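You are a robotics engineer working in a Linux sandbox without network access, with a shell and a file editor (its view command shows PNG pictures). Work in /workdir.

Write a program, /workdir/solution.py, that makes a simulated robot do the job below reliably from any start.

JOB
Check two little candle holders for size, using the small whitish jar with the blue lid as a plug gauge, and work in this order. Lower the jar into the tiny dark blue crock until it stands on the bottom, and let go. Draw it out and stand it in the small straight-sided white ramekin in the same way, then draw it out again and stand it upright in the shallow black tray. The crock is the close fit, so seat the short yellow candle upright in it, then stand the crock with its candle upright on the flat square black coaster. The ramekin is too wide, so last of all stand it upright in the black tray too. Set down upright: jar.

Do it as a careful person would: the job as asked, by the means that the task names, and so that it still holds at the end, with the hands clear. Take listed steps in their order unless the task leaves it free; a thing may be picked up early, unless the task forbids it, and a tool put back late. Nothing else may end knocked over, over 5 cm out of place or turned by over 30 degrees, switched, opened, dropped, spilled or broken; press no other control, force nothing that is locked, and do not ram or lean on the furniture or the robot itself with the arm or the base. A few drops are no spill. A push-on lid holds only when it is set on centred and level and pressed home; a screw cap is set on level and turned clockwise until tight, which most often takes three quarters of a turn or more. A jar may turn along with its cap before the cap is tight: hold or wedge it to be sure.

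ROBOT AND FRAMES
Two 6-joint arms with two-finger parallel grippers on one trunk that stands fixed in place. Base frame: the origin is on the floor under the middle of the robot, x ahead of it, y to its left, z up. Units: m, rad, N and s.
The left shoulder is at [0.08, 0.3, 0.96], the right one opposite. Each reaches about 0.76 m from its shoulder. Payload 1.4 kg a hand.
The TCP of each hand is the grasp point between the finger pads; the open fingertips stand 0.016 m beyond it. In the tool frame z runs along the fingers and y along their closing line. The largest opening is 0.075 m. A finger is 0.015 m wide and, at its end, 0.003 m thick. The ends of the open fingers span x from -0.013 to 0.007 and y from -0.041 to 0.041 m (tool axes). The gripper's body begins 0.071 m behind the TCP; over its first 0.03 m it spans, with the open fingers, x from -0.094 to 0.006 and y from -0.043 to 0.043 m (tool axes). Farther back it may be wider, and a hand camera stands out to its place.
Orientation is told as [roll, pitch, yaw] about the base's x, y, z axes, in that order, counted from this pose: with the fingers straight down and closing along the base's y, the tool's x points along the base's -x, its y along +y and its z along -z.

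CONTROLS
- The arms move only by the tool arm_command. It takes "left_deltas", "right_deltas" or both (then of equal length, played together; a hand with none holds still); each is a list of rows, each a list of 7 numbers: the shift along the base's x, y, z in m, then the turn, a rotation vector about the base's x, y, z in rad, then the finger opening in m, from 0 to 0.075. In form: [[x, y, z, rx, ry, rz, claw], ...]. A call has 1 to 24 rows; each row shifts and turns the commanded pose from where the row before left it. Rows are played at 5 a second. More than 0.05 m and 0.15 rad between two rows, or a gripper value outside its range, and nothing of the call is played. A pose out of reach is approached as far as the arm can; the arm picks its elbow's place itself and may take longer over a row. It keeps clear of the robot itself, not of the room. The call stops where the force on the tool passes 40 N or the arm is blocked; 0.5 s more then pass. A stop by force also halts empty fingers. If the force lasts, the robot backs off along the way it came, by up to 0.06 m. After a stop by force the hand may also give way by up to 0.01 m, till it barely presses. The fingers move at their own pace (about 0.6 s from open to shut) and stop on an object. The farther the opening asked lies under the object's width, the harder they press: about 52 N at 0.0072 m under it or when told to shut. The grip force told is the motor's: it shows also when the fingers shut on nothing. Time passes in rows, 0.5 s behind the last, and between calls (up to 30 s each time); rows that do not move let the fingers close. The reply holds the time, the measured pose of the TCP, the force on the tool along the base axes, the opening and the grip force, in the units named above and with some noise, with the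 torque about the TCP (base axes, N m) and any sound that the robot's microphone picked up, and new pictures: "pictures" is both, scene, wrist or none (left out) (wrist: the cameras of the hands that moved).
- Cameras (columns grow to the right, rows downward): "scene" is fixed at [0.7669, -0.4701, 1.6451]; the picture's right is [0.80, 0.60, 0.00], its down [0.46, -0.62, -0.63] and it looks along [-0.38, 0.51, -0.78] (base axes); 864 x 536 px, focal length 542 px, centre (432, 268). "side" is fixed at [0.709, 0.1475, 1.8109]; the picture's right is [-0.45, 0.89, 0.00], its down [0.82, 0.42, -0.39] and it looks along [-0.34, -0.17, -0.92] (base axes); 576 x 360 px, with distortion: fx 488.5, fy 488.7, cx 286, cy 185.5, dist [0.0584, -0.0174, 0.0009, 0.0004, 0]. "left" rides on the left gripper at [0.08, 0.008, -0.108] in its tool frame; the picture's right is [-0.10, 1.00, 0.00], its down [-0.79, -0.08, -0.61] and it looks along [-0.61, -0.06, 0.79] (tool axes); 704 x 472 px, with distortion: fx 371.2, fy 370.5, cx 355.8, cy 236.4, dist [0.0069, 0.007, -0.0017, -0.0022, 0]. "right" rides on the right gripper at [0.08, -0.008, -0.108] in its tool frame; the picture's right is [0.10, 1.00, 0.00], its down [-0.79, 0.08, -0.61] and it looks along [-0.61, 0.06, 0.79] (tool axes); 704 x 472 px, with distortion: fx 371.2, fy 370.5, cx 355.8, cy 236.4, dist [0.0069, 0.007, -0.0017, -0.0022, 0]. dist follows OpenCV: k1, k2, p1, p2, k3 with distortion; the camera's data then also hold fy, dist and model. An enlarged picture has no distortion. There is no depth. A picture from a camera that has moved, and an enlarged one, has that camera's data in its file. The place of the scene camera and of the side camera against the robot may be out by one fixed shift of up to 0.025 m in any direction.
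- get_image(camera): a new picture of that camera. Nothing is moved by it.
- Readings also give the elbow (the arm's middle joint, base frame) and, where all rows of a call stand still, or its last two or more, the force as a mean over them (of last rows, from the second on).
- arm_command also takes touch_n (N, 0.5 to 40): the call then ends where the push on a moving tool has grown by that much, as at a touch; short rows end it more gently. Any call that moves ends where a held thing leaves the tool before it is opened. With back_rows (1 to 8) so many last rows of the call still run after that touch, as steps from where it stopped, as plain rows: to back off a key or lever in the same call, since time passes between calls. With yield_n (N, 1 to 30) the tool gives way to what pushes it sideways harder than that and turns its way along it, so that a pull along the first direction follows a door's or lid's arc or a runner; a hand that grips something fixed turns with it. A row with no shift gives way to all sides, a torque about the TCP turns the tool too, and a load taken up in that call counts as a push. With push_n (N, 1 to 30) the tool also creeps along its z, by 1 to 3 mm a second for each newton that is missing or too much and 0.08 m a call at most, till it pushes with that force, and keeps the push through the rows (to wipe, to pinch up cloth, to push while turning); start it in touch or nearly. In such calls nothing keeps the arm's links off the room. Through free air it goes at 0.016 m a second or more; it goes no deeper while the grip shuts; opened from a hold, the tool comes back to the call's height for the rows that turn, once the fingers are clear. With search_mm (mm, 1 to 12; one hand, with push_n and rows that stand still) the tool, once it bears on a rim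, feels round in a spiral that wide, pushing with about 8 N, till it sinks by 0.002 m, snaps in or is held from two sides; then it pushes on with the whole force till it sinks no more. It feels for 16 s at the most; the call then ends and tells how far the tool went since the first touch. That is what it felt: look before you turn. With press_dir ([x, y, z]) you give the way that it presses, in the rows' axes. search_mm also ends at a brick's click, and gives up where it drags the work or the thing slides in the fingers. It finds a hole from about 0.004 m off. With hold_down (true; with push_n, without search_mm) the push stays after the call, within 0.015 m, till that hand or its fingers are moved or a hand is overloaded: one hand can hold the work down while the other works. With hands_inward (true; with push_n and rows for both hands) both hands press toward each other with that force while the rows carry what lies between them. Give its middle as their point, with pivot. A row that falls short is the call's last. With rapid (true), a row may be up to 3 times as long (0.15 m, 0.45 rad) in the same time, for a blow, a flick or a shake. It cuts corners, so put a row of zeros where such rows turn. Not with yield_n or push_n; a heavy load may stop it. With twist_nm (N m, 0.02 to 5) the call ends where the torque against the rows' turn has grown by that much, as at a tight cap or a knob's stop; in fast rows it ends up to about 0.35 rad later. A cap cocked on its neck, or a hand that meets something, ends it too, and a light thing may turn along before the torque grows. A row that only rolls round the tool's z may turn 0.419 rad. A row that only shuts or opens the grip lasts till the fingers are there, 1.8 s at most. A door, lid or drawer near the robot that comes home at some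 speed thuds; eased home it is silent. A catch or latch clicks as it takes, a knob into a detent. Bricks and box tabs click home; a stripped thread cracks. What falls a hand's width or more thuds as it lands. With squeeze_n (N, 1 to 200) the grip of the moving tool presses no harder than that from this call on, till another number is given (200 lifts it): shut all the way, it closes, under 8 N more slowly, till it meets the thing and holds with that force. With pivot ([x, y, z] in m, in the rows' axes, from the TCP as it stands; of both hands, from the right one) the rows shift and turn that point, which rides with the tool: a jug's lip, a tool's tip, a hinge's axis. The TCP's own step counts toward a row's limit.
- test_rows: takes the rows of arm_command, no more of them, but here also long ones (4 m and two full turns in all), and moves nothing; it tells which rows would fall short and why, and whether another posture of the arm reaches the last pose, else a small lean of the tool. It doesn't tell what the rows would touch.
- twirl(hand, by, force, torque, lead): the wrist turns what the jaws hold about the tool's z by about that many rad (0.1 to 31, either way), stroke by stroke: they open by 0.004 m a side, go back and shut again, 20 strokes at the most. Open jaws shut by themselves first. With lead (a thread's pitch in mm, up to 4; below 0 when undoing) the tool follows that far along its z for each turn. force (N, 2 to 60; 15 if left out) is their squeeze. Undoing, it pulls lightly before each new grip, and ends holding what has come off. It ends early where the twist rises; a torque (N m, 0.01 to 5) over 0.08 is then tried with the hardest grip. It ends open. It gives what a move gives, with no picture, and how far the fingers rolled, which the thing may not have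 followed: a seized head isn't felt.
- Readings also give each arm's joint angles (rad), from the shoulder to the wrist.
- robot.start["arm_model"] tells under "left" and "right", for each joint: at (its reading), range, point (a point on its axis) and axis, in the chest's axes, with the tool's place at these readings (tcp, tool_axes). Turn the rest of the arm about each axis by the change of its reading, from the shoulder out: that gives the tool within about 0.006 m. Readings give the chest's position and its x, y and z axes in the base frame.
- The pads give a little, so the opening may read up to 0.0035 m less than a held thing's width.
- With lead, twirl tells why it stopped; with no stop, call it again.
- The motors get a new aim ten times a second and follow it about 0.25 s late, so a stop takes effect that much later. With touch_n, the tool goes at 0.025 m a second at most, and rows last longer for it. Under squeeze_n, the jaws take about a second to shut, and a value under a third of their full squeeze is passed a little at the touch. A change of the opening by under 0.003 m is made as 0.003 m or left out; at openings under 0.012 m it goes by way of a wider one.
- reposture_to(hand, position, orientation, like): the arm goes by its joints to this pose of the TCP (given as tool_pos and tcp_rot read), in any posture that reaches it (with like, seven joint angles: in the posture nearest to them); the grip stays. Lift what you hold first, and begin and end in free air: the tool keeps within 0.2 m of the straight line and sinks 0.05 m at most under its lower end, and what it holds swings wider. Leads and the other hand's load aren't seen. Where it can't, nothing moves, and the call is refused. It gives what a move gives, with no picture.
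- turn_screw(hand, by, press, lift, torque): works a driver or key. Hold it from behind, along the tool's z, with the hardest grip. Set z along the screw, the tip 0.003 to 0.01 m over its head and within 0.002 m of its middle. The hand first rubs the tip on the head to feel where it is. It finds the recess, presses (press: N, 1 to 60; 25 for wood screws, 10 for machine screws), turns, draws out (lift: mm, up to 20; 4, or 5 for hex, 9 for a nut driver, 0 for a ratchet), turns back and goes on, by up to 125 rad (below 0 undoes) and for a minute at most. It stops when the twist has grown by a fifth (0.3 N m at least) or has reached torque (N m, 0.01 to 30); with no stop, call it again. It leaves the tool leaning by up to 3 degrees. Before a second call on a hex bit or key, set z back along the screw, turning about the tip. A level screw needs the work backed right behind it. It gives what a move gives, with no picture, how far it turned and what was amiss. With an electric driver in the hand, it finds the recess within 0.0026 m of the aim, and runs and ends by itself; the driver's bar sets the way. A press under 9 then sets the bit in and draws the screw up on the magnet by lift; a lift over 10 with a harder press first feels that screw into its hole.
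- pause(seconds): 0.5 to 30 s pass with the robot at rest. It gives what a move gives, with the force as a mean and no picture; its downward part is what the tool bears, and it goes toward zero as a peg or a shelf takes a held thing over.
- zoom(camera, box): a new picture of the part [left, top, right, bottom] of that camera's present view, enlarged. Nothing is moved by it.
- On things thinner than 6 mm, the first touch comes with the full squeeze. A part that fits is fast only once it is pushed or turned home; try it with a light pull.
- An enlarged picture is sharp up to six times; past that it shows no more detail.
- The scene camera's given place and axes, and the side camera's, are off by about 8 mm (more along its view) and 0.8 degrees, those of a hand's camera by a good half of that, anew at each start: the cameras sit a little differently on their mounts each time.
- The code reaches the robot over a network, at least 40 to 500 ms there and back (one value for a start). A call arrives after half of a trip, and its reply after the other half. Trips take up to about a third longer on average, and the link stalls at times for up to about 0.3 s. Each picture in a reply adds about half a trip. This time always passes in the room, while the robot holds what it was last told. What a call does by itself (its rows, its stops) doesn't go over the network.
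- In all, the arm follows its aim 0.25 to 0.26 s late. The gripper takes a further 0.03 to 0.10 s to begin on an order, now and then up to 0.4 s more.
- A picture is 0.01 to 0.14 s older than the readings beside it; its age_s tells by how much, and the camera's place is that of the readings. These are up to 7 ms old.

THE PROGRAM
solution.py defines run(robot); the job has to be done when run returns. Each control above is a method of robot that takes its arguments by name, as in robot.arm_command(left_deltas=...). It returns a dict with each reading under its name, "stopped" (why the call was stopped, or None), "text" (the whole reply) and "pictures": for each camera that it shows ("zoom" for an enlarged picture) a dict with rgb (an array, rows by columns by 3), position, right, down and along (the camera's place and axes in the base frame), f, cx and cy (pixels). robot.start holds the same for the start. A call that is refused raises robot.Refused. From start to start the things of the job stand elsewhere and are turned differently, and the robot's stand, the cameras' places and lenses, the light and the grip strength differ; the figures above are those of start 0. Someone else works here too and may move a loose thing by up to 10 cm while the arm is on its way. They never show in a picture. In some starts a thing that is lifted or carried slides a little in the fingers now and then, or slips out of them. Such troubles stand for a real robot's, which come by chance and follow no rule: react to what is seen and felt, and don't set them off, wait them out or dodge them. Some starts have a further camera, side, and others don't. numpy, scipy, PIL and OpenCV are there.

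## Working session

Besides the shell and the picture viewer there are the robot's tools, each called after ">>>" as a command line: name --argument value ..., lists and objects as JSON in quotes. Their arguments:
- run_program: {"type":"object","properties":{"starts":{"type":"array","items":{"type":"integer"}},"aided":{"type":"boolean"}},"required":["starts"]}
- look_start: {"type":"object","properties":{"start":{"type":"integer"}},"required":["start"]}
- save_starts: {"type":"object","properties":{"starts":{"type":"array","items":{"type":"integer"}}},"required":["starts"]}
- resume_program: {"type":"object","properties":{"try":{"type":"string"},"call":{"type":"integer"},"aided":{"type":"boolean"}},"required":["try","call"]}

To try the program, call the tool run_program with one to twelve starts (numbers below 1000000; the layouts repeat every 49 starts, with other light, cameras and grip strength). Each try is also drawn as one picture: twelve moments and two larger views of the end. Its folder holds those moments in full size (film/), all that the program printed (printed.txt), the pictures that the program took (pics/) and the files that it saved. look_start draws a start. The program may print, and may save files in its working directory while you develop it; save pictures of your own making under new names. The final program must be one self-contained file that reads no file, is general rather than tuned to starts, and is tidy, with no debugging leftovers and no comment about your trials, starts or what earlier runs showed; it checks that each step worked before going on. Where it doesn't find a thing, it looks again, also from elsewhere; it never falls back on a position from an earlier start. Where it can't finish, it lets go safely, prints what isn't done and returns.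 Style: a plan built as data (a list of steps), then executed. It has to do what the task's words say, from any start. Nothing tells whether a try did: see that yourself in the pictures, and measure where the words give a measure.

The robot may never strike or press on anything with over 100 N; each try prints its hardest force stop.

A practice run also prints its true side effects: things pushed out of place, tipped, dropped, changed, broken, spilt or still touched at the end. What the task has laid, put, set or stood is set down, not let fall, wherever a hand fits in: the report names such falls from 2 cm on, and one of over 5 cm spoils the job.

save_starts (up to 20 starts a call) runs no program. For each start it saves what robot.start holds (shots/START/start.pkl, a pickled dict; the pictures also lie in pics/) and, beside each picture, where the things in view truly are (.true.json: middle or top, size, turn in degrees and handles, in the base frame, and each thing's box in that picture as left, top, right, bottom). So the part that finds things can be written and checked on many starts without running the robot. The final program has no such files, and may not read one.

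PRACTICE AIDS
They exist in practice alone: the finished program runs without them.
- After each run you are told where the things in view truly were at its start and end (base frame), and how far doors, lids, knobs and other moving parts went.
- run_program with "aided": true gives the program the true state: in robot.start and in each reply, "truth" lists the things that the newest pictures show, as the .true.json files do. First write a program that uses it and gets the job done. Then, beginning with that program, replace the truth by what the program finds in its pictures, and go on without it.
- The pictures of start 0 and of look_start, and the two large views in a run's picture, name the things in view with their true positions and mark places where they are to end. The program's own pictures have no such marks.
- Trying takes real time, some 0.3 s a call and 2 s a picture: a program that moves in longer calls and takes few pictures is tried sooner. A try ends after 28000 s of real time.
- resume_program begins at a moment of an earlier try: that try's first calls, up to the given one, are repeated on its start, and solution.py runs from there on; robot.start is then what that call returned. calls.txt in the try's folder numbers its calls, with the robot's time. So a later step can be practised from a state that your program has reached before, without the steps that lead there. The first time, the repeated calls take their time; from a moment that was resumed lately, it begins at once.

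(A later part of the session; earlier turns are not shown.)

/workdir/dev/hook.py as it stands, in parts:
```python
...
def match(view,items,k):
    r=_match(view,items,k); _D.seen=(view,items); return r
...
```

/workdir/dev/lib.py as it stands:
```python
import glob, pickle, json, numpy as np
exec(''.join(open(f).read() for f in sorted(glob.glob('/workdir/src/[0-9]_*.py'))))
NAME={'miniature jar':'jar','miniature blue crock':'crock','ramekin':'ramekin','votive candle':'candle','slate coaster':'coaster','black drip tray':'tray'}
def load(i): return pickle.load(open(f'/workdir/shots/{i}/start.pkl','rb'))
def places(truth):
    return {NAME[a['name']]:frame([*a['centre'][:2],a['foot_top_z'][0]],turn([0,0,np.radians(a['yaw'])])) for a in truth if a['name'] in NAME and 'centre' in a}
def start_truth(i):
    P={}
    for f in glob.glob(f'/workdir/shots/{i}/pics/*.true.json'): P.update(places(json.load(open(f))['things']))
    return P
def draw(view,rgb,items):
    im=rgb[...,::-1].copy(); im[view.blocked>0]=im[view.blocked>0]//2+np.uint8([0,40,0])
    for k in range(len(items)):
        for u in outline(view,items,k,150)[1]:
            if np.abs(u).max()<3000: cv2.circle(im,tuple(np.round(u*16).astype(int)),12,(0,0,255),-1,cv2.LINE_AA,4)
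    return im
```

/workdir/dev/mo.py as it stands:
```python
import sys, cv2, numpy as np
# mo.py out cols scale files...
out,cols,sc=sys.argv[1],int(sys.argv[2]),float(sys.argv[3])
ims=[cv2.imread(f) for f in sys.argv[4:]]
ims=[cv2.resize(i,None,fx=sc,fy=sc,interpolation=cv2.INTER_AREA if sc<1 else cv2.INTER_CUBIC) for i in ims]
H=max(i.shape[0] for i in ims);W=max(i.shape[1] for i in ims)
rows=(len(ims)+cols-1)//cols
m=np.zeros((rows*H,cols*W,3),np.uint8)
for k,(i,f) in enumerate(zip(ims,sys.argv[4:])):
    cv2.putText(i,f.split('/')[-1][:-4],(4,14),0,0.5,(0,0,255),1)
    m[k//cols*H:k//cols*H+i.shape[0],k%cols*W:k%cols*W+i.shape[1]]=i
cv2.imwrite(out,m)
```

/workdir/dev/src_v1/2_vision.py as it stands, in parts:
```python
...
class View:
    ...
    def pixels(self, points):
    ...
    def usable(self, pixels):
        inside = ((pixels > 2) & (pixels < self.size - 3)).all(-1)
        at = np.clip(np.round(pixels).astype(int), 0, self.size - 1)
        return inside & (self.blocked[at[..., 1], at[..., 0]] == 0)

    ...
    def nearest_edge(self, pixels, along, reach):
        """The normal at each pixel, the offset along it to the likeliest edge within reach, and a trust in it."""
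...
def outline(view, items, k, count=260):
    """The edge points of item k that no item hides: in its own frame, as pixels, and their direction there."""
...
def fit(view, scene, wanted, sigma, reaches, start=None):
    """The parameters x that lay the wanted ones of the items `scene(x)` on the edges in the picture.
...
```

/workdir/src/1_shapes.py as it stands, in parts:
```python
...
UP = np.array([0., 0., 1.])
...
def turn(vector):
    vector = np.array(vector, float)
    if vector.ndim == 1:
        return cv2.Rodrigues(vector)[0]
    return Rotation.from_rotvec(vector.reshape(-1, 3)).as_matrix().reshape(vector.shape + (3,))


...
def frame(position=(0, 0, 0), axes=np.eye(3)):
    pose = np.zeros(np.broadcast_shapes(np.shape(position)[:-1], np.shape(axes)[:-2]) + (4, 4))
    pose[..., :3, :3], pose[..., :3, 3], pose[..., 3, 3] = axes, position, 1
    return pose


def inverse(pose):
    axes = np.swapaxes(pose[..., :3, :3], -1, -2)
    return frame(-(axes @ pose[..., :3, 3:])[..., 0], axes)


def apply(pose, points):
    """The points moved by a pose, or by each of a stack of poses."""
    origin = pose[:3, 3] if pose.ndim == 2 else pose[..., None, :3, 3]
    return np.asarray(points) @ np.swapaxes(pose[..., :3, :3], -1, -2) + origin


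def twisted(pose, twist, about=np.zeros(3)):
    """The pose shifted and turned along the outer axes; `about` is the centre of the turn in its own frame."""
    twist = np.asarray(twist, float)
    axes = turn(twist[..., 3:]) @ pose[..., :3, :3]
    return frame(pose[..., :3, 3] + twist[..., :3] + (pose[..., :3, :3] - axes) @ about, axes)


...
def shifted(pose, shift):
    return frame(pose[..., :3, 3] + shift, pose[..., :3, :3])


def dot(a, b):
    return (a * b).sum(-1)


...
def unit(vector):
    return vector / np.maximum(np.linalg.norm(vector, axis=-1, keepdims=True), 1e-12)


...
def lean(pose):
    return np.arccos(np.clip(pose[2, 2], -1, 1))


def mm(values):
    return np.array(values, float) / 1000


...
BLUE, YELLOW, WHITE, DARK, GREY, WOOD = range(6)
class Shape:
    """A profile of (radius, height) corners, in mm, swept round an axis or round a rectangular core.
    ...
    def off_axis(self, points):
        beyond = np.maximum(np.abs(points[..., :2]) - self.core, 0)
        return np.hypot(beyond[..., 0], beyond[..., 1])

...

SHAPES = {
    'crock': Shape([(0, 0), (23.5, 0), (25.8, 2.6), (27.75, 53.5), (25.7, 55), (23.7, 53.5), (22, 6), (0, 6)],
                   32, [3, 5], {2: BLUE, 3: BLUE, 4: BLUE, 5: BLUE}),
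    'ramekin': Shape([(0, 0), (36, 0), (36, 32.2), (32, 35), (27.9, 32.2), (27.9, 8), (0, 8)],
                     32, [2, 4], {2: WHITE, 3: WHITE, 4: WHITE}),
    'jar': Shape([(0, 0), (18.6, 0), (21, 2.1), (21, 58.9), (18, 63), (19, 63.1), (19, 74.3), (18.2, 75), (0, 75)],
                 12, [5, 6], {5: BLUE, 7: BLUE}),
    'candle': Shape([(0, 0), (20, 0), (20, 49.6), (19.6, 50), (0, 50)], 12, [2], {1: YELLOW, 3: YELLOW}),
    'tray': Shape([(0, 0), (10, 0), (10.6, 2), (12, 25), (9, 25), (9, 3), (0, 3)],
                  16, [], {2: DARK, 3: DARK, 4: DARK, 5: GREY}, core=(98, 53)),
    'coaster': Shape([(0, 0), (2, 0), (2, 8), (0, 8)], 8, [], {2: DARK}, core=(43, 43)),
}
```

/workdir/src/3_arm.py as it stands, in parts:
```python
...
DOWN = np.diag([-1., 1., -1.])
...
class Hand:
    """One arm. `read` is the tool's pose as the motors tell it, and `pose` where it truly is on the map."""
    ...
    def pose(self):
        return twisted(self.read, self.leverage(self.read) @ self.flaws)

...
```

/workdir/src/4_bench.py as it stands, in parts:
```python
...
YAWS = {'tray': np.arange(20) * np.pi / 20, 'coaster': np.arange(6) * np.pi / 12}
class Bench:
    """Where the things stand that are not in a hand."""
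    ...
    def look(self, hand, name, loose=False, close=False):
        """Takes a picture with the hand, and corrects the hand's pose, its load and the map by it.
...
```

View /tmp/m.png

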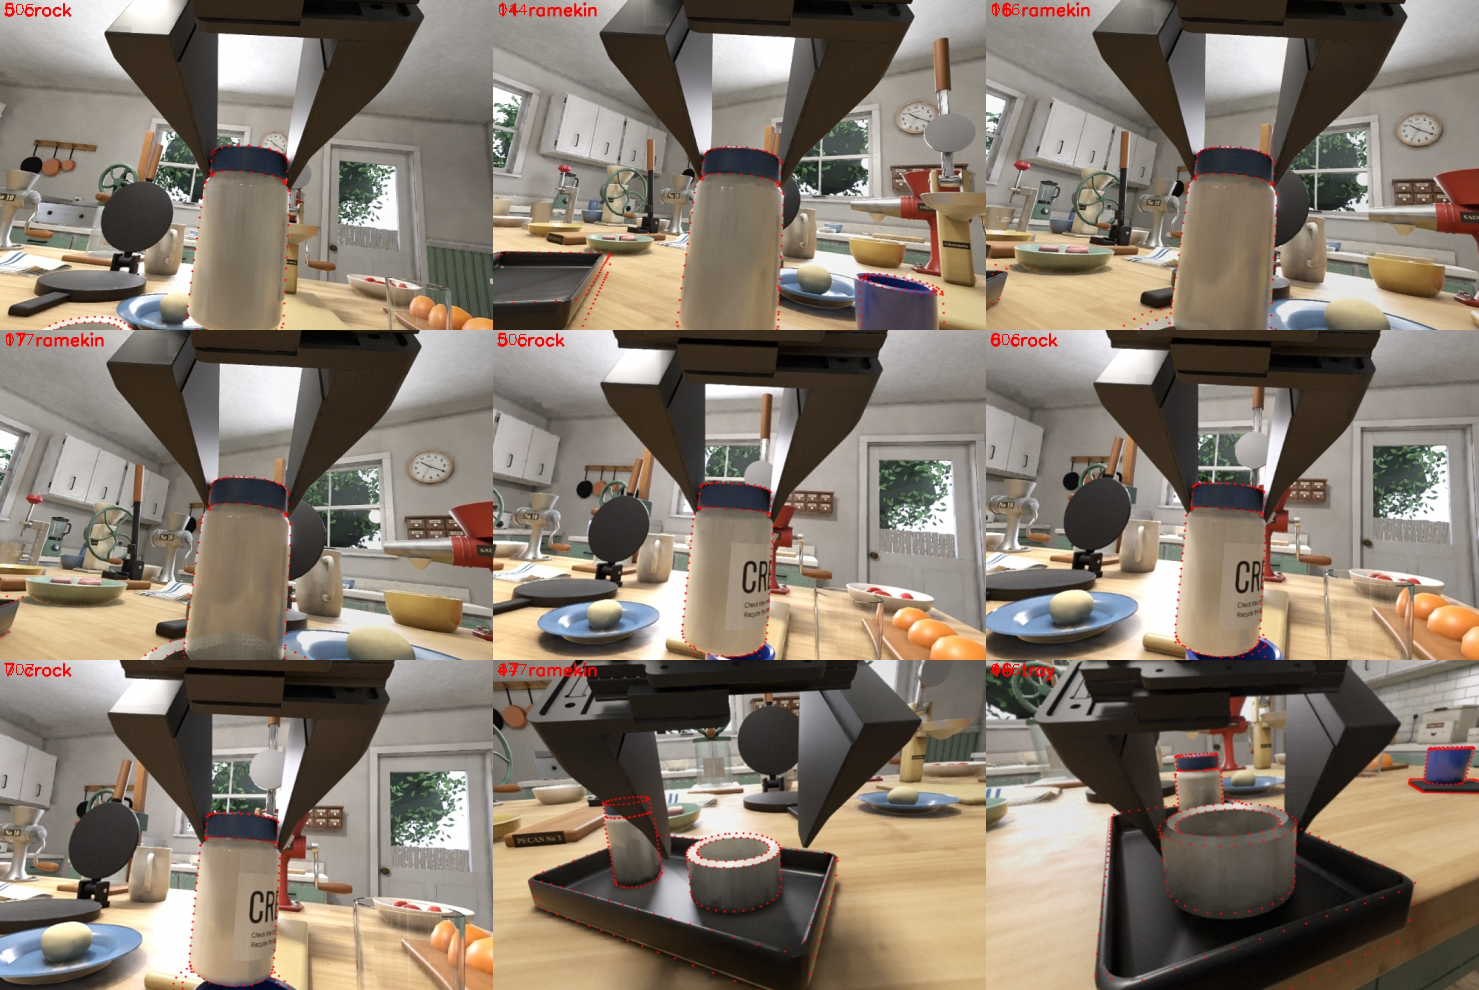

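```bash
cd /workdir; R=runs; python dev/mo.py /tmp/m.png 2 1.3 $R/009_start3/looks/047.jpg $R/009_start6/looks/046.jpg $R/009_start6/looks/045.jpg $R/009_start5/looks/025.jpg; cat dev/prof.py
```

```text
from shapes import *
import pickle
def refine(name,views,free,reaches=(5,4,3,3,2.5,2.5,2,2),tie=None):
    prof=np.array(PROF[name][0],float); rest=PROF[name][1:]
    poses=[T.copy() for _,T in views]
    for reach in reaches:
        sh=Shape(mm(prof),*rest); rows=[];rhs=[];W=[];labs=[]
        n=len(free); N=n+6*len(views)
        for j,(v,_) in enumerate(views):
            T=poses[j]; pts,px,al,lab=outline(v,sh,T,count=400)
            if len(pts)<10: continue
            ac,off,st=v.nearest_edge(px,al,reach)
            def d(p2,T2=T): return np.einsum('ij,ij->i',v.pixels(apply(T2,p2))-px,ac)
            J=np.zeros((len(pts),N))
            rad=np.c_[unit(np.sign(pts[:,:2])*np.maximum(np.abs(pts[:,:2])-sh.core,0)),np.zeros(len(pts))]
            for a,group in enumerate(free):
              for (k,c) in group:
                w=np.where(lab==k,1.,0)
                z=pts[:,2]*1000
                for l,o in ((-k,k+1),(-(k-1),k-1)):
                    if l<0 and o<len(prof) and prof[o,1]!=prof[k,1]: w=np.where(lab==l,np.clip((z-prof[o,1])/(prof[k,1]-prof[o,1]),0,1),w)
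                J[:,a]+=d(pts+w[:,None]*(rad if c==0 else np.array([0,0,1.]))*1e-5)/1e-2
            for a in range(6):
                e=np.zeros(6); e[a]=1e-5 if a<3 else 2e-4
                J[:,n+6*j+a]=d(pts,T@nudge(e))/1e-2
            rows.append(J);rhs.append(off);W.append(np.clip(st/5,0,1)**2);labs.append(lab)
        J=np.vstack(rows);r=np.concatenate(rhs);w0=np.concatenate(W);x=np.zeros(N)
        for _ in range(5):
            w=w0/(1+((r-J@x)/(0.4*reach))**2)**2
            H=J.T@(J*w[:,None])+np.eye(N)*2; x=np.linalg.solve(H,J.T@(w*r))
        for a,group in enumerate(free):
            for (k,c) in group: prof[k,c]+=x[a]
        for j in range(len(views)): poses[j]=poses[j]@nudge(x[n+6*j:n+6*j+6]*np.r_[[1e-3]*3,[2e-2]*3])
    labs=np.concatenate(labs); res=r-J@x
    print(name,np.round(prof,2).tolist()); print('   inl',{int(l):(int((labs==l).sum()),round(float(np.mean(w0[labs==l]*(np.abs(res[labs==l])<1))),2)) for l in np.unique(labs)})
    return prof,poses
FREE={'crock':[[(1,0)],[(2,0)],[(2,1)],[(3,1),(5,1)],[(5,0)]],
 'ramekin':[[(1,0)],[(2,1),(4,1)],[(4,0)]],
 'jar':[[(1,0)],[(2,1)],[(3,1)],[(5,0),(6,0)],[(4,1),(5,1)],[(6,1)],[(7,0)]],
 'candle':[[(2,1)],[(3,0)]],'tray':[[(1,0)],[(2,0)]],'coaster':[[(1,0)]]}
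if __name__=='__main__':
    O=pickle.load(open('prof.pkl','rb'))
    for name in FREE:
        refine(name,[O[k] for k in O if k[0]==name],FREE[name],(8,8,6,6,5,4,3,3,2.5,2.5,2,2))
```

View /tmp/m.png

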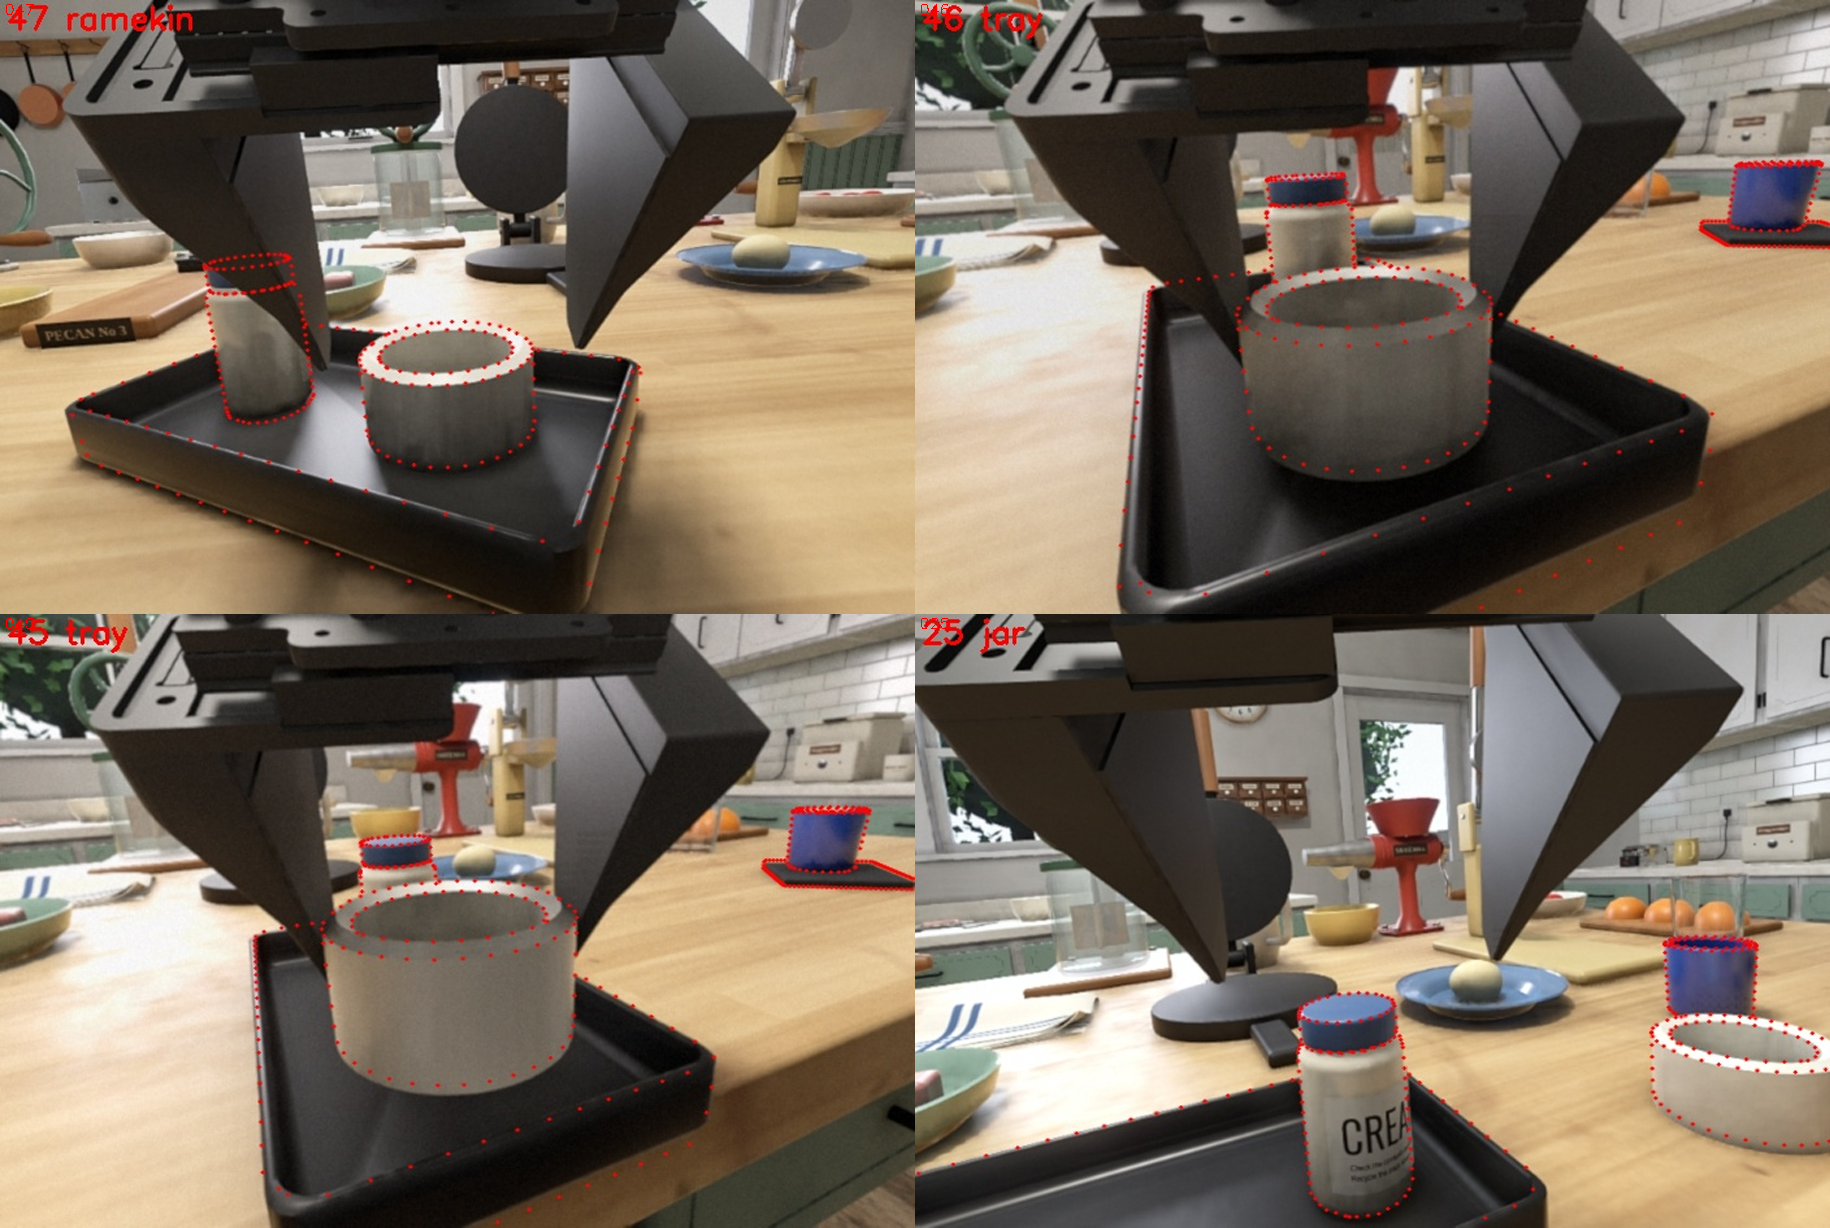

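```bash
cd /workdir/dev; cat > calib.py <<'EOF'
from lib import *
import types,sys
def restore(f):
    b,h,pic,name,k,truth=pickle.load(open(f,'rb'))
    H=Hand.__new__(Hand); H.__dict__.update(pickle.loads(h)); B=Bench.__new__(Bench); B.__dict__.update(pickle.loads(b)); B.hands=[H]
    H.robot=types.SimpleNamespace(get_image=lambda camera:{'pictures':{camera:pic}})
    return B,H,pic,name,k,truth
def true_places(truth): return {n:frame([*t['centre'][:2],t['foot_top_z'][0]],turn([0,0,np.radians(t['yaw'])])) for n,t in truth.items()}
if __name__=='__main__':
    out=[]
    for f in sorted(glob.glob('/workdir/runs/00[79]_start[1-68]/looks/[0-9]*.pkl'))[int(sys.argv[1])::2]:
        B,H,pic,name,k,truth=restore(f)
        try: B.look(H,name)
        except Setback: continue
        last=max(t['call'] for t in truth.values()); T=true_places({n:t for n,t in truth.items() if t['call']==last})
        view=H.view(); cam=H.pose@H.mount
        est={**B.places,**{n:H.pose@s for n,s in H.load.items()}}
        if name not in T: continue
        # relative poses as fitted, with the true heights and offsets for reference
        out.append((f,cam,est,T,list(H.load),name))
    pickle.dump(out,open('/tmp/cal%s.pkl'%sys.argv[1],'wb'))
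EOF
export OMP_NUM_THREADS=1; time (python calib.py 0 & python calib.py 1; wait); python - <<'EOF'
import pickle,json
t=pickle.load(open('/workdir/runs/009_start6/looks/045.pkl','rb'))[5]
for n in t: print(t[n])
EOF
```

```text
{'name': 'miniature jar', 'centre': [0.502, 0.169, 0.921], 'size': [0.042, 0.042, 0.075], 'yaw': 57.0, 'tilt': 0, 'foot_top_z': [0.884, 0.959], 'call': 229}
{'name': 'black drip tray', 'centre': [0.447, 0.186, 0.892], 'size': [0.22, 0.13, 0.025], 'yaw': 178.0, 'tilt': 0, 'foot_top_z': [0.88, 0.905], 'call': 229}
{'name': 'votive candle', 'centre': [0.531, -0.262, 0.919], 'size': [0.04, 0.04, 0.05], 'yaw': -137.0, 'tilt': 0, 'foot_top_z': [0.894, 0.944], 'call': 229}
{'name': 'miniature blue crock', 'centre': [0.53, -0.262, 0.916], 'size': [0.056, 0.055, 0.055], 'yaw': -26.0, 'tilt': 0, 'foot_top_z': [0.888, 0.943], 'call': 229}
{'name': 'slate coaster', 'centre': [0.52, -0.261, 0.884], 'size': [0.09, 0.09, 0.008], 'yaw': -136.0, 'tilt': 0, 'foot_top_z': [0.88, 0.888], 'call': 229}
{'name': 'ramekin', 'centre': [0.378, 0.194, 0.933], 'size': [0.072, 0.072, 0.035], 'yaw': 81.0, 'tilt': 1, 'foot_top_z': [0.915, 0.951], 'call': 229}
real	1m30.776s
user	2m52.123s
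sys	0m3.802s
```

```bash
cd /workdir/dev; cat > calib2.py <<'EOF'
from calib import *
import re
DEF={'crock':([(0, 0), (23.5, 0), (25.8, 2.6), (27.75, 53.5), (25.7, 55), (23.7, 53.5), (22, 6), (0, 6)],32,[3,5],{2: BLUE, 3: BLUE, 4: BLUE, 5: BLUE}),
 'ramekin':([(0, 0), (36, 0), (36, 34.3), (32, 35), (27.9, 34.3), (27.9, 8), (0, 8)],32,[2,4],{2: WHITE, 3: WHITE, 4: WHITE}),
 'jar':([(0, 0), (18.6, 0), (21, 2.1), (21, 58.9), (18, 63), (19, 63.1), (19, 74.3), (18.2, 75), (0, 75)],12,[5,6],{5: BLUE, 7: BLUE}),
 'candle':([(0, 0), (20, 0), (20, 49.6), (19.6, 50), (0, 50)],12,[2],{1: YELLOW, 3: YELLOW}),
 'tray':([(0, 0), (7, 0), (10, 3), (12, 23.5), (10.5, 25), (9, 23.5),(8, 3), (0, 3)],16,[],{2: DARK, 3: DARK, 4: DARK, 5:DARK, 6: GREY},(98,53)),
 'coaster':([(0, 0), (2, 0), (2, 8), (0, 8)],8,[],{2:DARK},(43,43))}
FREE={'crock':[[(1,0)],[(2,0)],[(2,1)],[(3,0)],[(3,1)],[(4,1)],[(5,1)],[(5,0)]],
 'ramekin':[[(1,0)],[(2,0)],[(2,1)],[(3,1)],[(4,1)],[(4,0)]],
 'jar':[[(1,0)],[(2,0),(3,0)],[(2,1)],[(3,1)],[(5,0),(6,0)],[(4,1),(5,1)],[(6,1)],[(7,0)],[(7,1),(8,1)]],
 'candle':[[(1,0),(2,0)],[(2,1)],[(3,0)],[(3,1),(4,1)]],'tray':[[(1,0)],[(2,0)],[(2,1)],[(3,0)],[(3,1)],[(4,1)]],'coaster':[[(1,0)],[(2,0)],[(2,1),(3,1)]]}
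prof={n:np.array(d[0],float) for n,d in DEF.items()}
idx={}; 
for n in FREE:
    for a in range(len(FREE[n])): idx[n,a]=len(idx)
data=[d for k in '01' for d in pickle.load(open('/tmp/cal%s.pkl'%k,'rb'))]
data=[d for d in data if len(d[3])>=2][int(sys.argv[1])::2]
views=[]
for f,cam,est,T,held,name in data:
    B,H,pic,_,k,truth=restore(f); v=H.view()
    off=T[name][:3,3]-est[name][:3,3]; P={}
    for n in T:
        if n not in est: continue
        if n in held: P[n]=shifted(est[n],np.array(truth[n]['centre'])-apply(est[n],SHAPES[n].middle))
        elif truth[n]['tilt']==0:
            P[n]=T[n] if n in YAWS else frame(T[n][:3,3],frame(axes=turn([0,0,np.arctan2(est[n][1,0],est[n][0,0])]))[:3,:3])
    views.append([v,shifted(cam,off),P,held,np.zeros(6+6*len(P))])
print(len(views))
for reach in (7,6,5,4,3,2.5,2,2):
    S={n:Shape(prof[n],*DEF[n][1:]) for n in DEF}; A=np.eye(len(idx))/3**2; b=np.zeros(len(idx)); inl={}
    for V in views:
        v,cam,P,held,x=V; names=list(P)
        sigma=np.concatenate([[.004]*3+[.02]*3]+[[.0005,.0005,.0005,.02,.02,.2] if n in held else [.0004,.0004,.0003,1e-4,1e-4,.006 if n in YAWS else .2] for n in names])
        def scene(x):
            back=inverse(twisted(cam,x[:6])); return [(S[n],back@twisted(P[n],t,S[n].middle)) for n,t in zip(names,x[6:].reshape(-1,6))]
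        x,_=fit(v,scene,range(len(names)),sigma,(reach+3,reach) if reach==7 else (reach,),x); V[4]=x
        items=scene(x); Js=[];rs=[];ws=[]
        moved=[scene(x+d) for d in np.diag(sigma*1e-3)]
        for j,n in enumerate(names):
            pts,px,al=outline(v,items,j,300)
            ok=v.usable(px) if len(px) else np.zeros(0,bool)
            if ok.sum()<10 or np.linalg.norm(items[j][1][:3,3])>0.4: continue
            pts,px,al=pts[ok],px[ok],al[ok]; ac,offs,tr=v.nearest_edge(px,al,reach)
            def d(p,pose=items[j][1]): return dot(v.pixels(apply(pose,p))-px,ac)
            J=np.zeros((len(pts),len(idx)+len(x)))
            for a,m in enumerate(moved): J[:,len(idx)+a]=d(pts,m[j][1])*1e3
            rz=np.c_[S[n].off_axis(pts),pts[:,2]]*1000; a0,a1=prof[n][:-1],prof[n][1:]
            t=np.clip(dot(rz[:,None]-a0,a1-a0)/dot(a1-a0,a1-a0),0,1); dist=np.linalg.norm(a0+t[...,None]*(a1-a0)-rz[:,None],axis=2)
            ring=np.abs(rz[:,1:2]-prof[n][:,1])<1e-6; ring&=np.abs(rz[:,0:1]-prof[n][:,0])<0.8
            seg=dist.argmin(1); tt=t[np.arange(len(t)),seg]; W=np.zeros((len(pts),len(prof[n]))); W[np.arange(len(t)),seg]=1-tt; W[np.arange(len(t)),seg+1]=tt
            on=ring.any(1); W[on]=np.eye(len(prof[n]))[np.where(ring,np.abs(rz[:,0:1]-prof[n][:,0]),9).argmin(1)[on]]
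            rad=np.c_[unit(np.sign(pts[:,:2])*np.maximum(np.abs(pts[:,:2])-S[n].core,0)),np.zeros(len(pts))]
            for a,grp in enumerate(FREE[n]):
                for k,c in grp: J[:,idx[n,a]]+=d(pts+W[:,k,None]*(rad if c==0 else UP)*1e-5)/1e-2
            w=tr/(1+(offs/(0.45*reach))**2)**2/4
            Js.append(J);rs.append(offs);ws.append(w)
            for k in np.unique(np.where(on,W.argmax(1),-1)): m=np.where(on,W.argmax(1),-1)==k; inl.setdefault((n,int(k)),[]).extend((np.sqrt(tr)*(np.abs(offs)<1))[m])
        if not Js: continue
        J,r,w=np.vstack(Js),np.concatenate(rs),np.concatenate(ws); N=J.T@(J*w[:,None]); g=J.T@(w*r); m=len(idx)
        C=np.linalg.inv(N[m:,m:]+np.eye(len(x))); g2=g[m:]-x/sigma
        A+=N[:m,:m]-N[:m,m:]@C@N[m:,:m]; b+=g[:m]-N[:m,m:]@C@g2
    dx=np.linalg.solve(A,b)
    for (n,a),i in idx.items():
        for k,c in FREE[n][a]: prof[n][k,c]+=1.3*dx[i]
    for n in prof: prof[n][1:-1,0]=np.maximum(prof[n][1:-1,0],0.3)
for n in prof: print(n,np.round(prof[n],1).tolist(),{k:(len(v),round(float(np.mean(v)),2)) for (q,k),v in sorted(inl.items()) if q==n})
EOF
export OMP_NUM_THREADS=1; time (python calib2.py 0 > /tmp/a.txt 2>&1 & python calib2.py 1 > /tmp/b.txt 2>&1; wait); cat /tmp/a.txt /tmp/b.txt
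```

```text
204
crock [[0.0, 0.0], [21.9, 0.0], [25.1, 2.2], [27.9, 54.5], [25.7, 56.1], [23.7, 54.6], [22.0, 6.0], [0.0, 6.0]] {-1: (4911, 0.67), 1: (488, 0.68), 2: (1175, 0.68), 3: (4865, 0.87), 4: (4320, 0.84), 5: (3314, 0.8)}
ramekin [[0.0, 0.0], [36.1, 0.0], [36.2, 35.0], [32.0, 35.0], [27.7, 35.0], [27.9, 8.0], [0.0, 8.0]] {-1: (2863, 0.73), 1: (3419, 0.78), 2: (9208, 0.69), 4: (7262, 0.72)}
jar [[0.0, 0.0], [18.9, 0.0], [21.2, 2.6], [21.2, 57.6], [18.0, 62.9], [18.6, 63.0], [18.6, 74.4], [18.8, 74.5], [0.0, 74.5]] {-1: (10125, 0.71), 1: (1513, 0.65), 2: (1217, 0.62), 3: (340, 0.76), 4: (2213, 0.92), 5: (4492, 0.9), 6: (4287, 0.77), 7: (6761, 0.79)}
candle [[0.0, 0.0], [20.0, 0.0], [20.0, 49.3], [19.8, 49.5], [0.0, 49.5]] {-1: (4077, 0.93), 1: (2217, 0.69), 2: (4468, 0.8), 3: (3877, 0.9)}
tray [[0.0, 0.0], [9.3, 0.0], [11.5, 2.8], [12.0, 23.5], [10.5, 24.3], [9.0, 23.5], [8.0, 3.0], [0.0, 3.0]] {-1: (360, 0.49), 1: (882, 0.42), 2: (827, 0.83), 3: (1582, 0.92), 4: (2968, 0.93), 5: (1565, 0.69)}
coaster [[0.0, 0.0], [1.4, 0.0], [1.7, 6.8], [0.0, 6.8]] {-1: (300, 0.79), 1: (3084, 0.94), 2: (4720, 0.98)}
204
crock [[0.0, 0.0], [22.3, 0.0], [25.2, 2.1], [27.8, 54.5], [25.7, 56.1], [23.7, 54.6], [22.0, 6.0], [0.0, 6.0]] {-1: (4933, 0.67), 1: (568, 0.44), 2: (1355, 0.68), 3: (4848, 0.89), 4: (4404, 0.87), 5: (3446, 0.79)}
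ramekin [[0.0, 0.0], [36.0, 0.0], [36.2, 34.9], [32.0, 34.9], [27.7, 34.9], [27.9, 8.0], [0.0, 8.0]] {-1: (2801, 0.75), 1: (3526, 0.8), 2: (9602, 0.66), 3: (57, 0.24), 4: (7565, 0.7)}
jar [[0.0, 0.0], [19.0, 0.0], [21.2, 2.6], [21.2, 57.6], [18.0, 62.9], [18.6, 63.0], [18.6, 74.4], [18.4, 74.5], [0.0, 74.5]] {-1: (10999, 0.72), 1: (1683, 0.67), 2: (1181, 0.6), 3: (529, 0.75), 4: (2487, 0.91), 5: (4749, 0.88), 6: (4793, 0.72), 7: (4540, 0.8)}
candle [[0.0, 0.0], [20.0, 0.0], [20.0, 49.4], [19.9, 49.5], [0.0, 49.5]] {-1: (4096, 0.91), 1: (2161, 0.69), 2: (4555, 0.78), 3: (3836, 0.86)}
tray [[0.0, 0.0], [8.6, 0.0], [11.4, 2.5], [12.2, 23.1], [10.5, 24.3], [9.0, 23.5], [8.0, 3.0], [0.0, 3.0]] {-1: (391, 0.5), 1: (843, 0.49), 2: (1331, 0.75), 3: (1349, 0.85), 4: (3580, 0.89), 5: (1964, 0.68)}
coaster [[0.0, 0.0], [1.6, 0.0], [1.7, 6.8], [0.0, 6.8]] {-1: (275, 0.77), 1: (3439, 0.94), 2: (4838, 0.97)}
real	1m38.585s
user	3m13.129s
sys	0m2.022s
```

```bash
cd /workdir/dev; python - <<'EOF'
s=open('calib2.py').read()
a=s.index('DEF='); b=s.index('prof={n')
s=s[:a]+'''DEF={'crock':([(0, 0), (22.1, 0), (25.2, 2.2), (27.8, 54.8), (23.7, 54.8), (22, 6), (0, 6)],32,[3,4],{2: BLUE, 3: BLUE, 4: BLUE}),
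 'ramekin':([(0, 0), (36.1, 0), (36.1, 35), (27.7, 35), (27.7, 8), (0, 8)],32,[2,3],{2: WHITE, 3: WHITE}),
 'jar':([(0, 0), (19, 0), (21.2, 2.6), (21.2, 57.6), (18, 62.9), (18.6, 63), (18.6, 74.6), (0, 74.6)],12,[5,6],{5: BLUE, 6: BLUE}),
 'candle':([(0, 0), (20, 0), (20, 49.6), (0, 49.6)],12,[2],{1: YELLOW, 2: YELLOW}),
 'tray':([(0, 0), (9, 0), (11.5, 2.7), (12, 23.4), (10.5, 24.5), (9, 23.5),(8, 3.6), (0, 3.6)],16,[],{2: DARK, 3: DARK, 4: DARK, 5:DARK, 6: GREY},(98,53)),
 'coaster':([(0, 0), (4.5, 0), (4.8, 6), (2,7.8),(0, 7.8)],12,[],{2:DARK},(40,40))}
FREE={'crock':[[(1,0)],[(2,0)],[(2,1)],[(3,0)],[(3,1),(4,1)],[(4,0)]],
 'ramekin':[[(1,0)],[(2,0)],[(2,1),(3,1)],[(3,0)]],
 'jar':[[(1,0)],[(2,0),(3,0)],[(2,1)],[(3,1)],[(5,0),(6,0)],[(4,1),(5,1)],[(6,1),(7,1)]],
 'candle':[[(1,0),(2,0)],[(2,1),(3,1)]],'tray':[[(1,0)],[(2,0)],[(2,1)],[(3,0)],[(3,1)],[(4,1)]],'coaster':[[(1,0)],[(2,0)],[(2,1)],[(3,0)]]}
'''+s[b:]
open('calib2.py','w').write(s)
EOF
export OMP_NUM_THREADS=1; time (python calib2.py 0 > /tmp/a.txt 2>&1 & python calib2.py 1 > /tmp/b.txt 2>&1; wait); cat /tmp/a.txt /tmp/b.txt
```

```text
204
crock [[0.0, 0.0], [22.3, 0.0], [25.1, 2.1], [27.9, 54.8], [23.6, 54.8], [22.0, 6.0], [0.0, 6.0]] {-1: (4784, 0.66), 1: (599, 0.7), 2: (1143, 0.72), 3: (7189, 0.76), 4: (5598, 0.63)}
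ramekin [[0.0, 0.0], [36.1, 0.0], [36.2, 35.0], [27.7, 35.0], [27.7, 8.0], [0.0, 8.0]] {-1: (2843, 0.73), 1: (3412, 0.79), 2: (9286, 0.68), 3: (7257, 0.72)}
jar [[0.0, 0.0], [18.9, 0.0], [21.2, 2.6], [21.2, 57.6], [18.0, 63.0], [18.6, 63.1], [18.6, 74.5], [0.0, 74.5]] {-1: (11603, 0.7), 1: (1720, 0.65), 2: (1339, 0.63), 3: (436, 0.78), 4: (2625, 0.95), 5: (5139, 0.9), 6: (8530, 0.75)}
candle [[0.0, 0.0], [20.0, 0.0], [20.0, 49.3], [0.0, 49.3]] {-1: (4184, 0.93), 1: (2283, 0.7), 2: (8355, 0.84)}
tray [[0.0, 0.0], [9.4, 0.0], [11.5, 2.8], [12.1, 23.4], [10.5, 24.4], [9.0, 23.5], [8.0, 3.6], [0.0, 3.6]] {-1: (384, 0.54), 1: (1043, 0.5), 2: (643, 0.76), 3: (1448, 0.88), 4: (3146, 0.91), 5: (1568, 0.66)}
coaster [[0.0, 0.0], [4.6, 0.0], [4.8, 6.4], [1.2, 7.8], [0.0, 7.8]] {-1: (404, 0.49), 1: (3108, 0.92), 2: (3898, 0.96), 3: (728, 0.98)}
204
crock [[0.0, 0.0], [22.5, 0.0], [25.1, 1.9], [27.9, 54.7], [23.6, 54.7], [22.0, 6.0], [0.0, 6.0]] {-1: (4787, 0.66), 1: (648, 0.58), 2: (1375, 0.67), 3: (7211, 0.76), 4: (5614, 0.62)}
ramekin [[0.0, 0.0], [36.1, 0.0], [36.1, 34.9], [27.7, 34.9], [27.7, 8.0], [0.0, 8.0]] {-1: (2818, 0.75), 1: (3573, 0.79), 2: (9639, 0.65), 3: (7658, 0.69)}
jar [[0.0, 0.0], [19.0, 0.0], [21.2, 2.7], [21.2, 57.5], [18.0, 62.9], [18.6, 63.0], [18.6, 74.4], [0.0, 74.4]] {-1: (11508, 0.73), 1: (1786, 0.68), 2: (1232, 0.61), 3: (466, 0.76), 4: (2460, 0.92), 5: (5008, 0.89), 6: (8331, 0.75)}
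candle [[0.0, 0.0], [20.0, 0.0], [20.0, 49.4], [0.0, 49.4]] {-1: (4215, 0.92), 1: (2265, 0.7), 2: (8238, 0.82)}
tray [[0.0, 0.0], [8.8, 0.0], [11.4, 2.5], [12.0, 23.5], [10.5, 24.2], [9.0, 23.5], [8.0, 3.6], [0.0, 3.6]] {-1: (393, 0.47), 1: (879, 0.49), 2: (1299, 0.77), 3: (1770, 0.81), 4: (3129, 0.88), 5: (1992, 0.69)}
coaster [[0.0, 0.0], [4.9, 0.0], [4.8, 6.3], [1.1, 7.8], [0.0, 7.8]] {-1: (360, 0.54), 1: (3538, 0.93), 2: (3666, 0.97), 3: (922, 0.96)}
real	1m30.216s
user	2m56.104s
sys	0m1.581s
```

```bash
cd /workdir; python - <<'EOF'
s=open('src/1_shapes.py').read()
a=s.index('SHAPES = {')
s=s[:a]+'''SHAPES = {
    'crock': Shape([(0, 0), (22.2, 0), (25.1, 2.1), (27.85, 54.5), (25.7, 56), (23.7, 54.5), (22, 6), (0, 6)],
                   32, [3, 5], {2: BLUE, 3: BLUE, 4: BLUE, 5: BLUE}),
    'ramekin': Shape([(0, 0), (36.1, 0), (36.1, 35), (27.7, 35), (27.7, 8), (0, 8)], 32, [2, 3], {2: WHITE, 3: WHITE}),
    'jar': Shape([(0, 0), (19, 0), (21.2, 2.6), (21.2, 57.6), (18, 62.9), (18.6, 63), (18.6, 74.6), (0, 74.6)],
                 12, [5, 6], {5: BLUE, 6: BLUE}),
    'candle': Shape([(0, 0), (20, 0), (20, 49.5), (0, 49.5)], 12, [2], {1: YELLOW, 2: YELLOW}),
    'tray': Shape([(0, 0), (9, 0), (11.5, 2.7), (12, 23.5), (10.5, 24.4), (9, 23.5), (8, 3.6), (0, 3.6)],
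                  16, [], {2: DARK, 3: DARK, 4: DARK, 5: DARK, 6: GREY}, core=(98, 53)),
    'coaster': Shape([(0, 0), (4.8, 0), (4.8, 6.4), (1.2, 7.8), (0, 7.8)], 12, [], {3: DARK}, core=(40, 40)),
}
'''
open('src/1_shapes.py','w').write(s)
EOF
cd dev; cat > grips.py <<'EOF'
from calib import *
rows=[]
for d in sorted(glob.glob('/workdir/runs/'+sys.argv[1])):
    prev=None
    for f in sorted(glob.glob(d+'/looks/[0-9]*.pkl')):
        b,h,*_=pickle.load(open(f,'rb')); h=pickle.loads(h); n=next(iter(h['load']),None)
        if n==sys.argv[2] and prev==n and not done:
            g=inverse(h['load'][n]); tip=apply(g,mm([6,0,16])); ax=apply(g,mm([0,0,7])); done=True
            rows.append((tip[2]*1000,h['opening']*1000,ax[2]*1000,np.hypot(*ax[:2])*1000,np.degrees(lean(g@frame(axes=DOWN))),f[14:-4]))
        if n!=prev: done=False
        prev=n
for r in sorted(rows): print('tip %.1f open %.1f axisz %.1f off %.1f tilt %.0f %s'%r)
EOF
python grips.py '00[679]_*' jar
```

```text
tip 49.5 open 40.8 axisz 60.4 off 0.4 tilt 34 009_start6/looks/006
tip 52.0 open 40.9 axisz 62.2 off 3.0 tilt 54 007_start1/looks/024
tip 53.0 open 40.6 axisz 63.7 off 3.1 tilt 40 009_start3/looks/023
tip 53.4 open 40.9 axisz 64.0 off 4.0 tilt 44 007_start5/looks/025
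tip 53.5 open 40.9 axisz 64.2 off 0.4 tilt 40 006_start0/looks/006
tip 54.9 open 40.3 axisz 65.2 off 0.9 tilt 50 009_start7/looks/006
tip 55.0 open 40.7 axisz 65.7 off 0.8 tilt 40 009_start8/looks/029
tip 55.1 open 40.6 axisz 65.5 off 1.7 tilt 50 009_start5/looks/006
tip 55.3 open 39.8 axisz 65.9 off 2.1 tilt 45 009_start3/looks/006
tip 55.6 open 40.8 axisz 66.1 off 2.0 tilt 49 007_start2/looks/025
tip 55.9 open 37.2 axisz 65.5 off 2.2 tilt 61 009_start8/looks/021
tip 56.0 open 40.6 axisz 66.7 off 5.2 tilt 41 009_start6/looks/023
tip 56.4 open 39.7 axisz 66.8 off 0.4 tilt 50 007_start2/looks/015
tip 56.5 open 40.4 axisz 66.5 off 2.9 tilt 56 009_start6/looks/014
tip 56.5 open 39.5 axisz 67.1 off 3.0 tilt 46 007_start3/looks/006
tip 56.7 open 40.0 axisz 67.1 off 0.4 tilt 50 009_start5/looks/014
tip 56.9 open 39.2 axisz 67.3 off 1.9 tilt 50 007_start5/looks/006
tip 57.2 open 40.0 axisz 67.4 off 2.5 tilt 53 006_start0/looks/025
tip 57.6 open 40.3 axisz 68.2 off 1.1 tilt 45 009_start5/looks/023
tip 58.0 open 38.6 axisz 67.7 off 2.2 tilt 60 007_start1/looks/015
tip 58.1 open 38.3 axisz 68.2 off 3.9 tilt 54 007_start1/looks/006
tip 58.3 open 39.4 axisz 68.3 off 2.0 tilt 56 007_start6/looks/015
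tip 58.5 open 39.3 axisz 68.3 off 1.9 tilt 59 009_start4/looks/029
tip 58.5 open 39.3 axisz 69.3 off 3.2 tilt 36 007_start6/looks/006
tip 58.5 open 38.0 axisz 68.2 off 3.5 tilt 60 009_start8/looks/006
tip 59.2 open 38.6 axisz 69.6 off 0.3 tilt 50 007_start5/looks/015
tip 59.5 open 38.7 axisz 70.3 off 3.2 tilt 41 006_start0/looks/015
tip 59.6 open 37.7 axisz 68.8 off 2.0 tilt 65 009_start3/looks/014
tip 60.1 open 38.6 axisz 70.9 off 2.3 tilt 31 007_start2/looks/006
tip 60.3 open 38.2 axisz 69.5 off 2.6 tilt 65 009_start4/looks/006
tip 62.9 open 36.9 axisz 71.9 off 6.6 tilt 67 009_start4/looks/015
```

```bash
cd /workdir/runs; cat > ../dev/holds.py <<'EOF'
import re,glob,sys
for f in sorted(glob.glob('/workdir/runs/'+sys.argv[1]+'/dbg.txt')):
    out=[];cur=None;name=''
    for l in open(f):
        if l.startswith('MOVE'): name=l.split()[2][:3]
        m=re.match(r'  c(\d+) t(\d+) (\w) .* o(\S+) g(\d+)',l)
        if not m: continue
        o=float(m[4])
        if o<73.5:
            if cur is None: cur=[name+':',o]; 
            elif abs(o-cur[-1])>0.35: cur+=['c'+m[1],o]
        elif cur and m[3]==side: out.append(' '.join(map(str,cur))); cur=None
        if o<73.5: side=m[3]
    print(f.split('/')[-2],' | '.join(out))
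EOF
python ../dev/holds.py '00[679]_*'; grep -n 'c6[0-9] \|c7[0-9] ' 009_start7/dbg.txt | head -0; tail -c 600 009_start7/printed.txt | head -3; sed -n 78,82p 009_start7/calls.txt
```

```text
006_start0 jar: 40.9 | jar: 38.7 | jar: 40.0 | can: 38.7 | cro: 54.6 | ram: 68.8
007_start1 jar: 38.3 | jar: 38.6 | jar: 40.9 | can: 38.9 | cro: 55.1 | ram: 66.7
007_start2 jar: 38.6 | jar: 39.7 | jar: 40.8 | can: 38.9 | cro: 54.3 | ram: 69.1
007_start3 jar: 39.5
007_start4 
007_start5 jar: 39.2 | jar: 38.9 | jar: 40.9
007_start6 jar: 39.3 | jar: 39.6
009_start3 jar: 40.0 | jar: 37.7 | jar: 40.6 | can: 39.0 | cro: 54.6 | ram: 67.9 c251 66.8 | ram: 66.6
009_start4 jar: 38.2 | jar: 36.9 | jar: 39.3 | can: 38.8 | cro: 54.1 | ram: 69.2 c301 68.8
009_start5 jar: 40.6 | jar: 40.0 | jar: 40.3 | can: 38.9 | cro: 54.6 | ram: 70.8
009_start6 jar: 40.8 | jar: 40.4 | jar: 40.6 | can: 38.9 | cro: 53.9 | ram: 69.8 c251 69.4 c255 69.0
009_start7 jar: 40.3 | jar: 38.9 c81 0.0
009_start8 jar: 38.0 | jar: 38.4 c87 32.7 c88 14.4 | jar: 39.1 c115 37.2 | jar: 40.7 | can: 38.8 | cro: 54.7 c233 54.0 | ram: 70.3
jar to ramekin: the jar has slipped out of the fingers
jar to ramekin: the left hand was stopped on its way
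jar to ramekin: the left hand was stopped on its way
78 112.5 s arm_command
79 114.0 s arm_command
80 115.0 s arm_command
81 120.5 s arm_command
82 122.3 s arm_command
```

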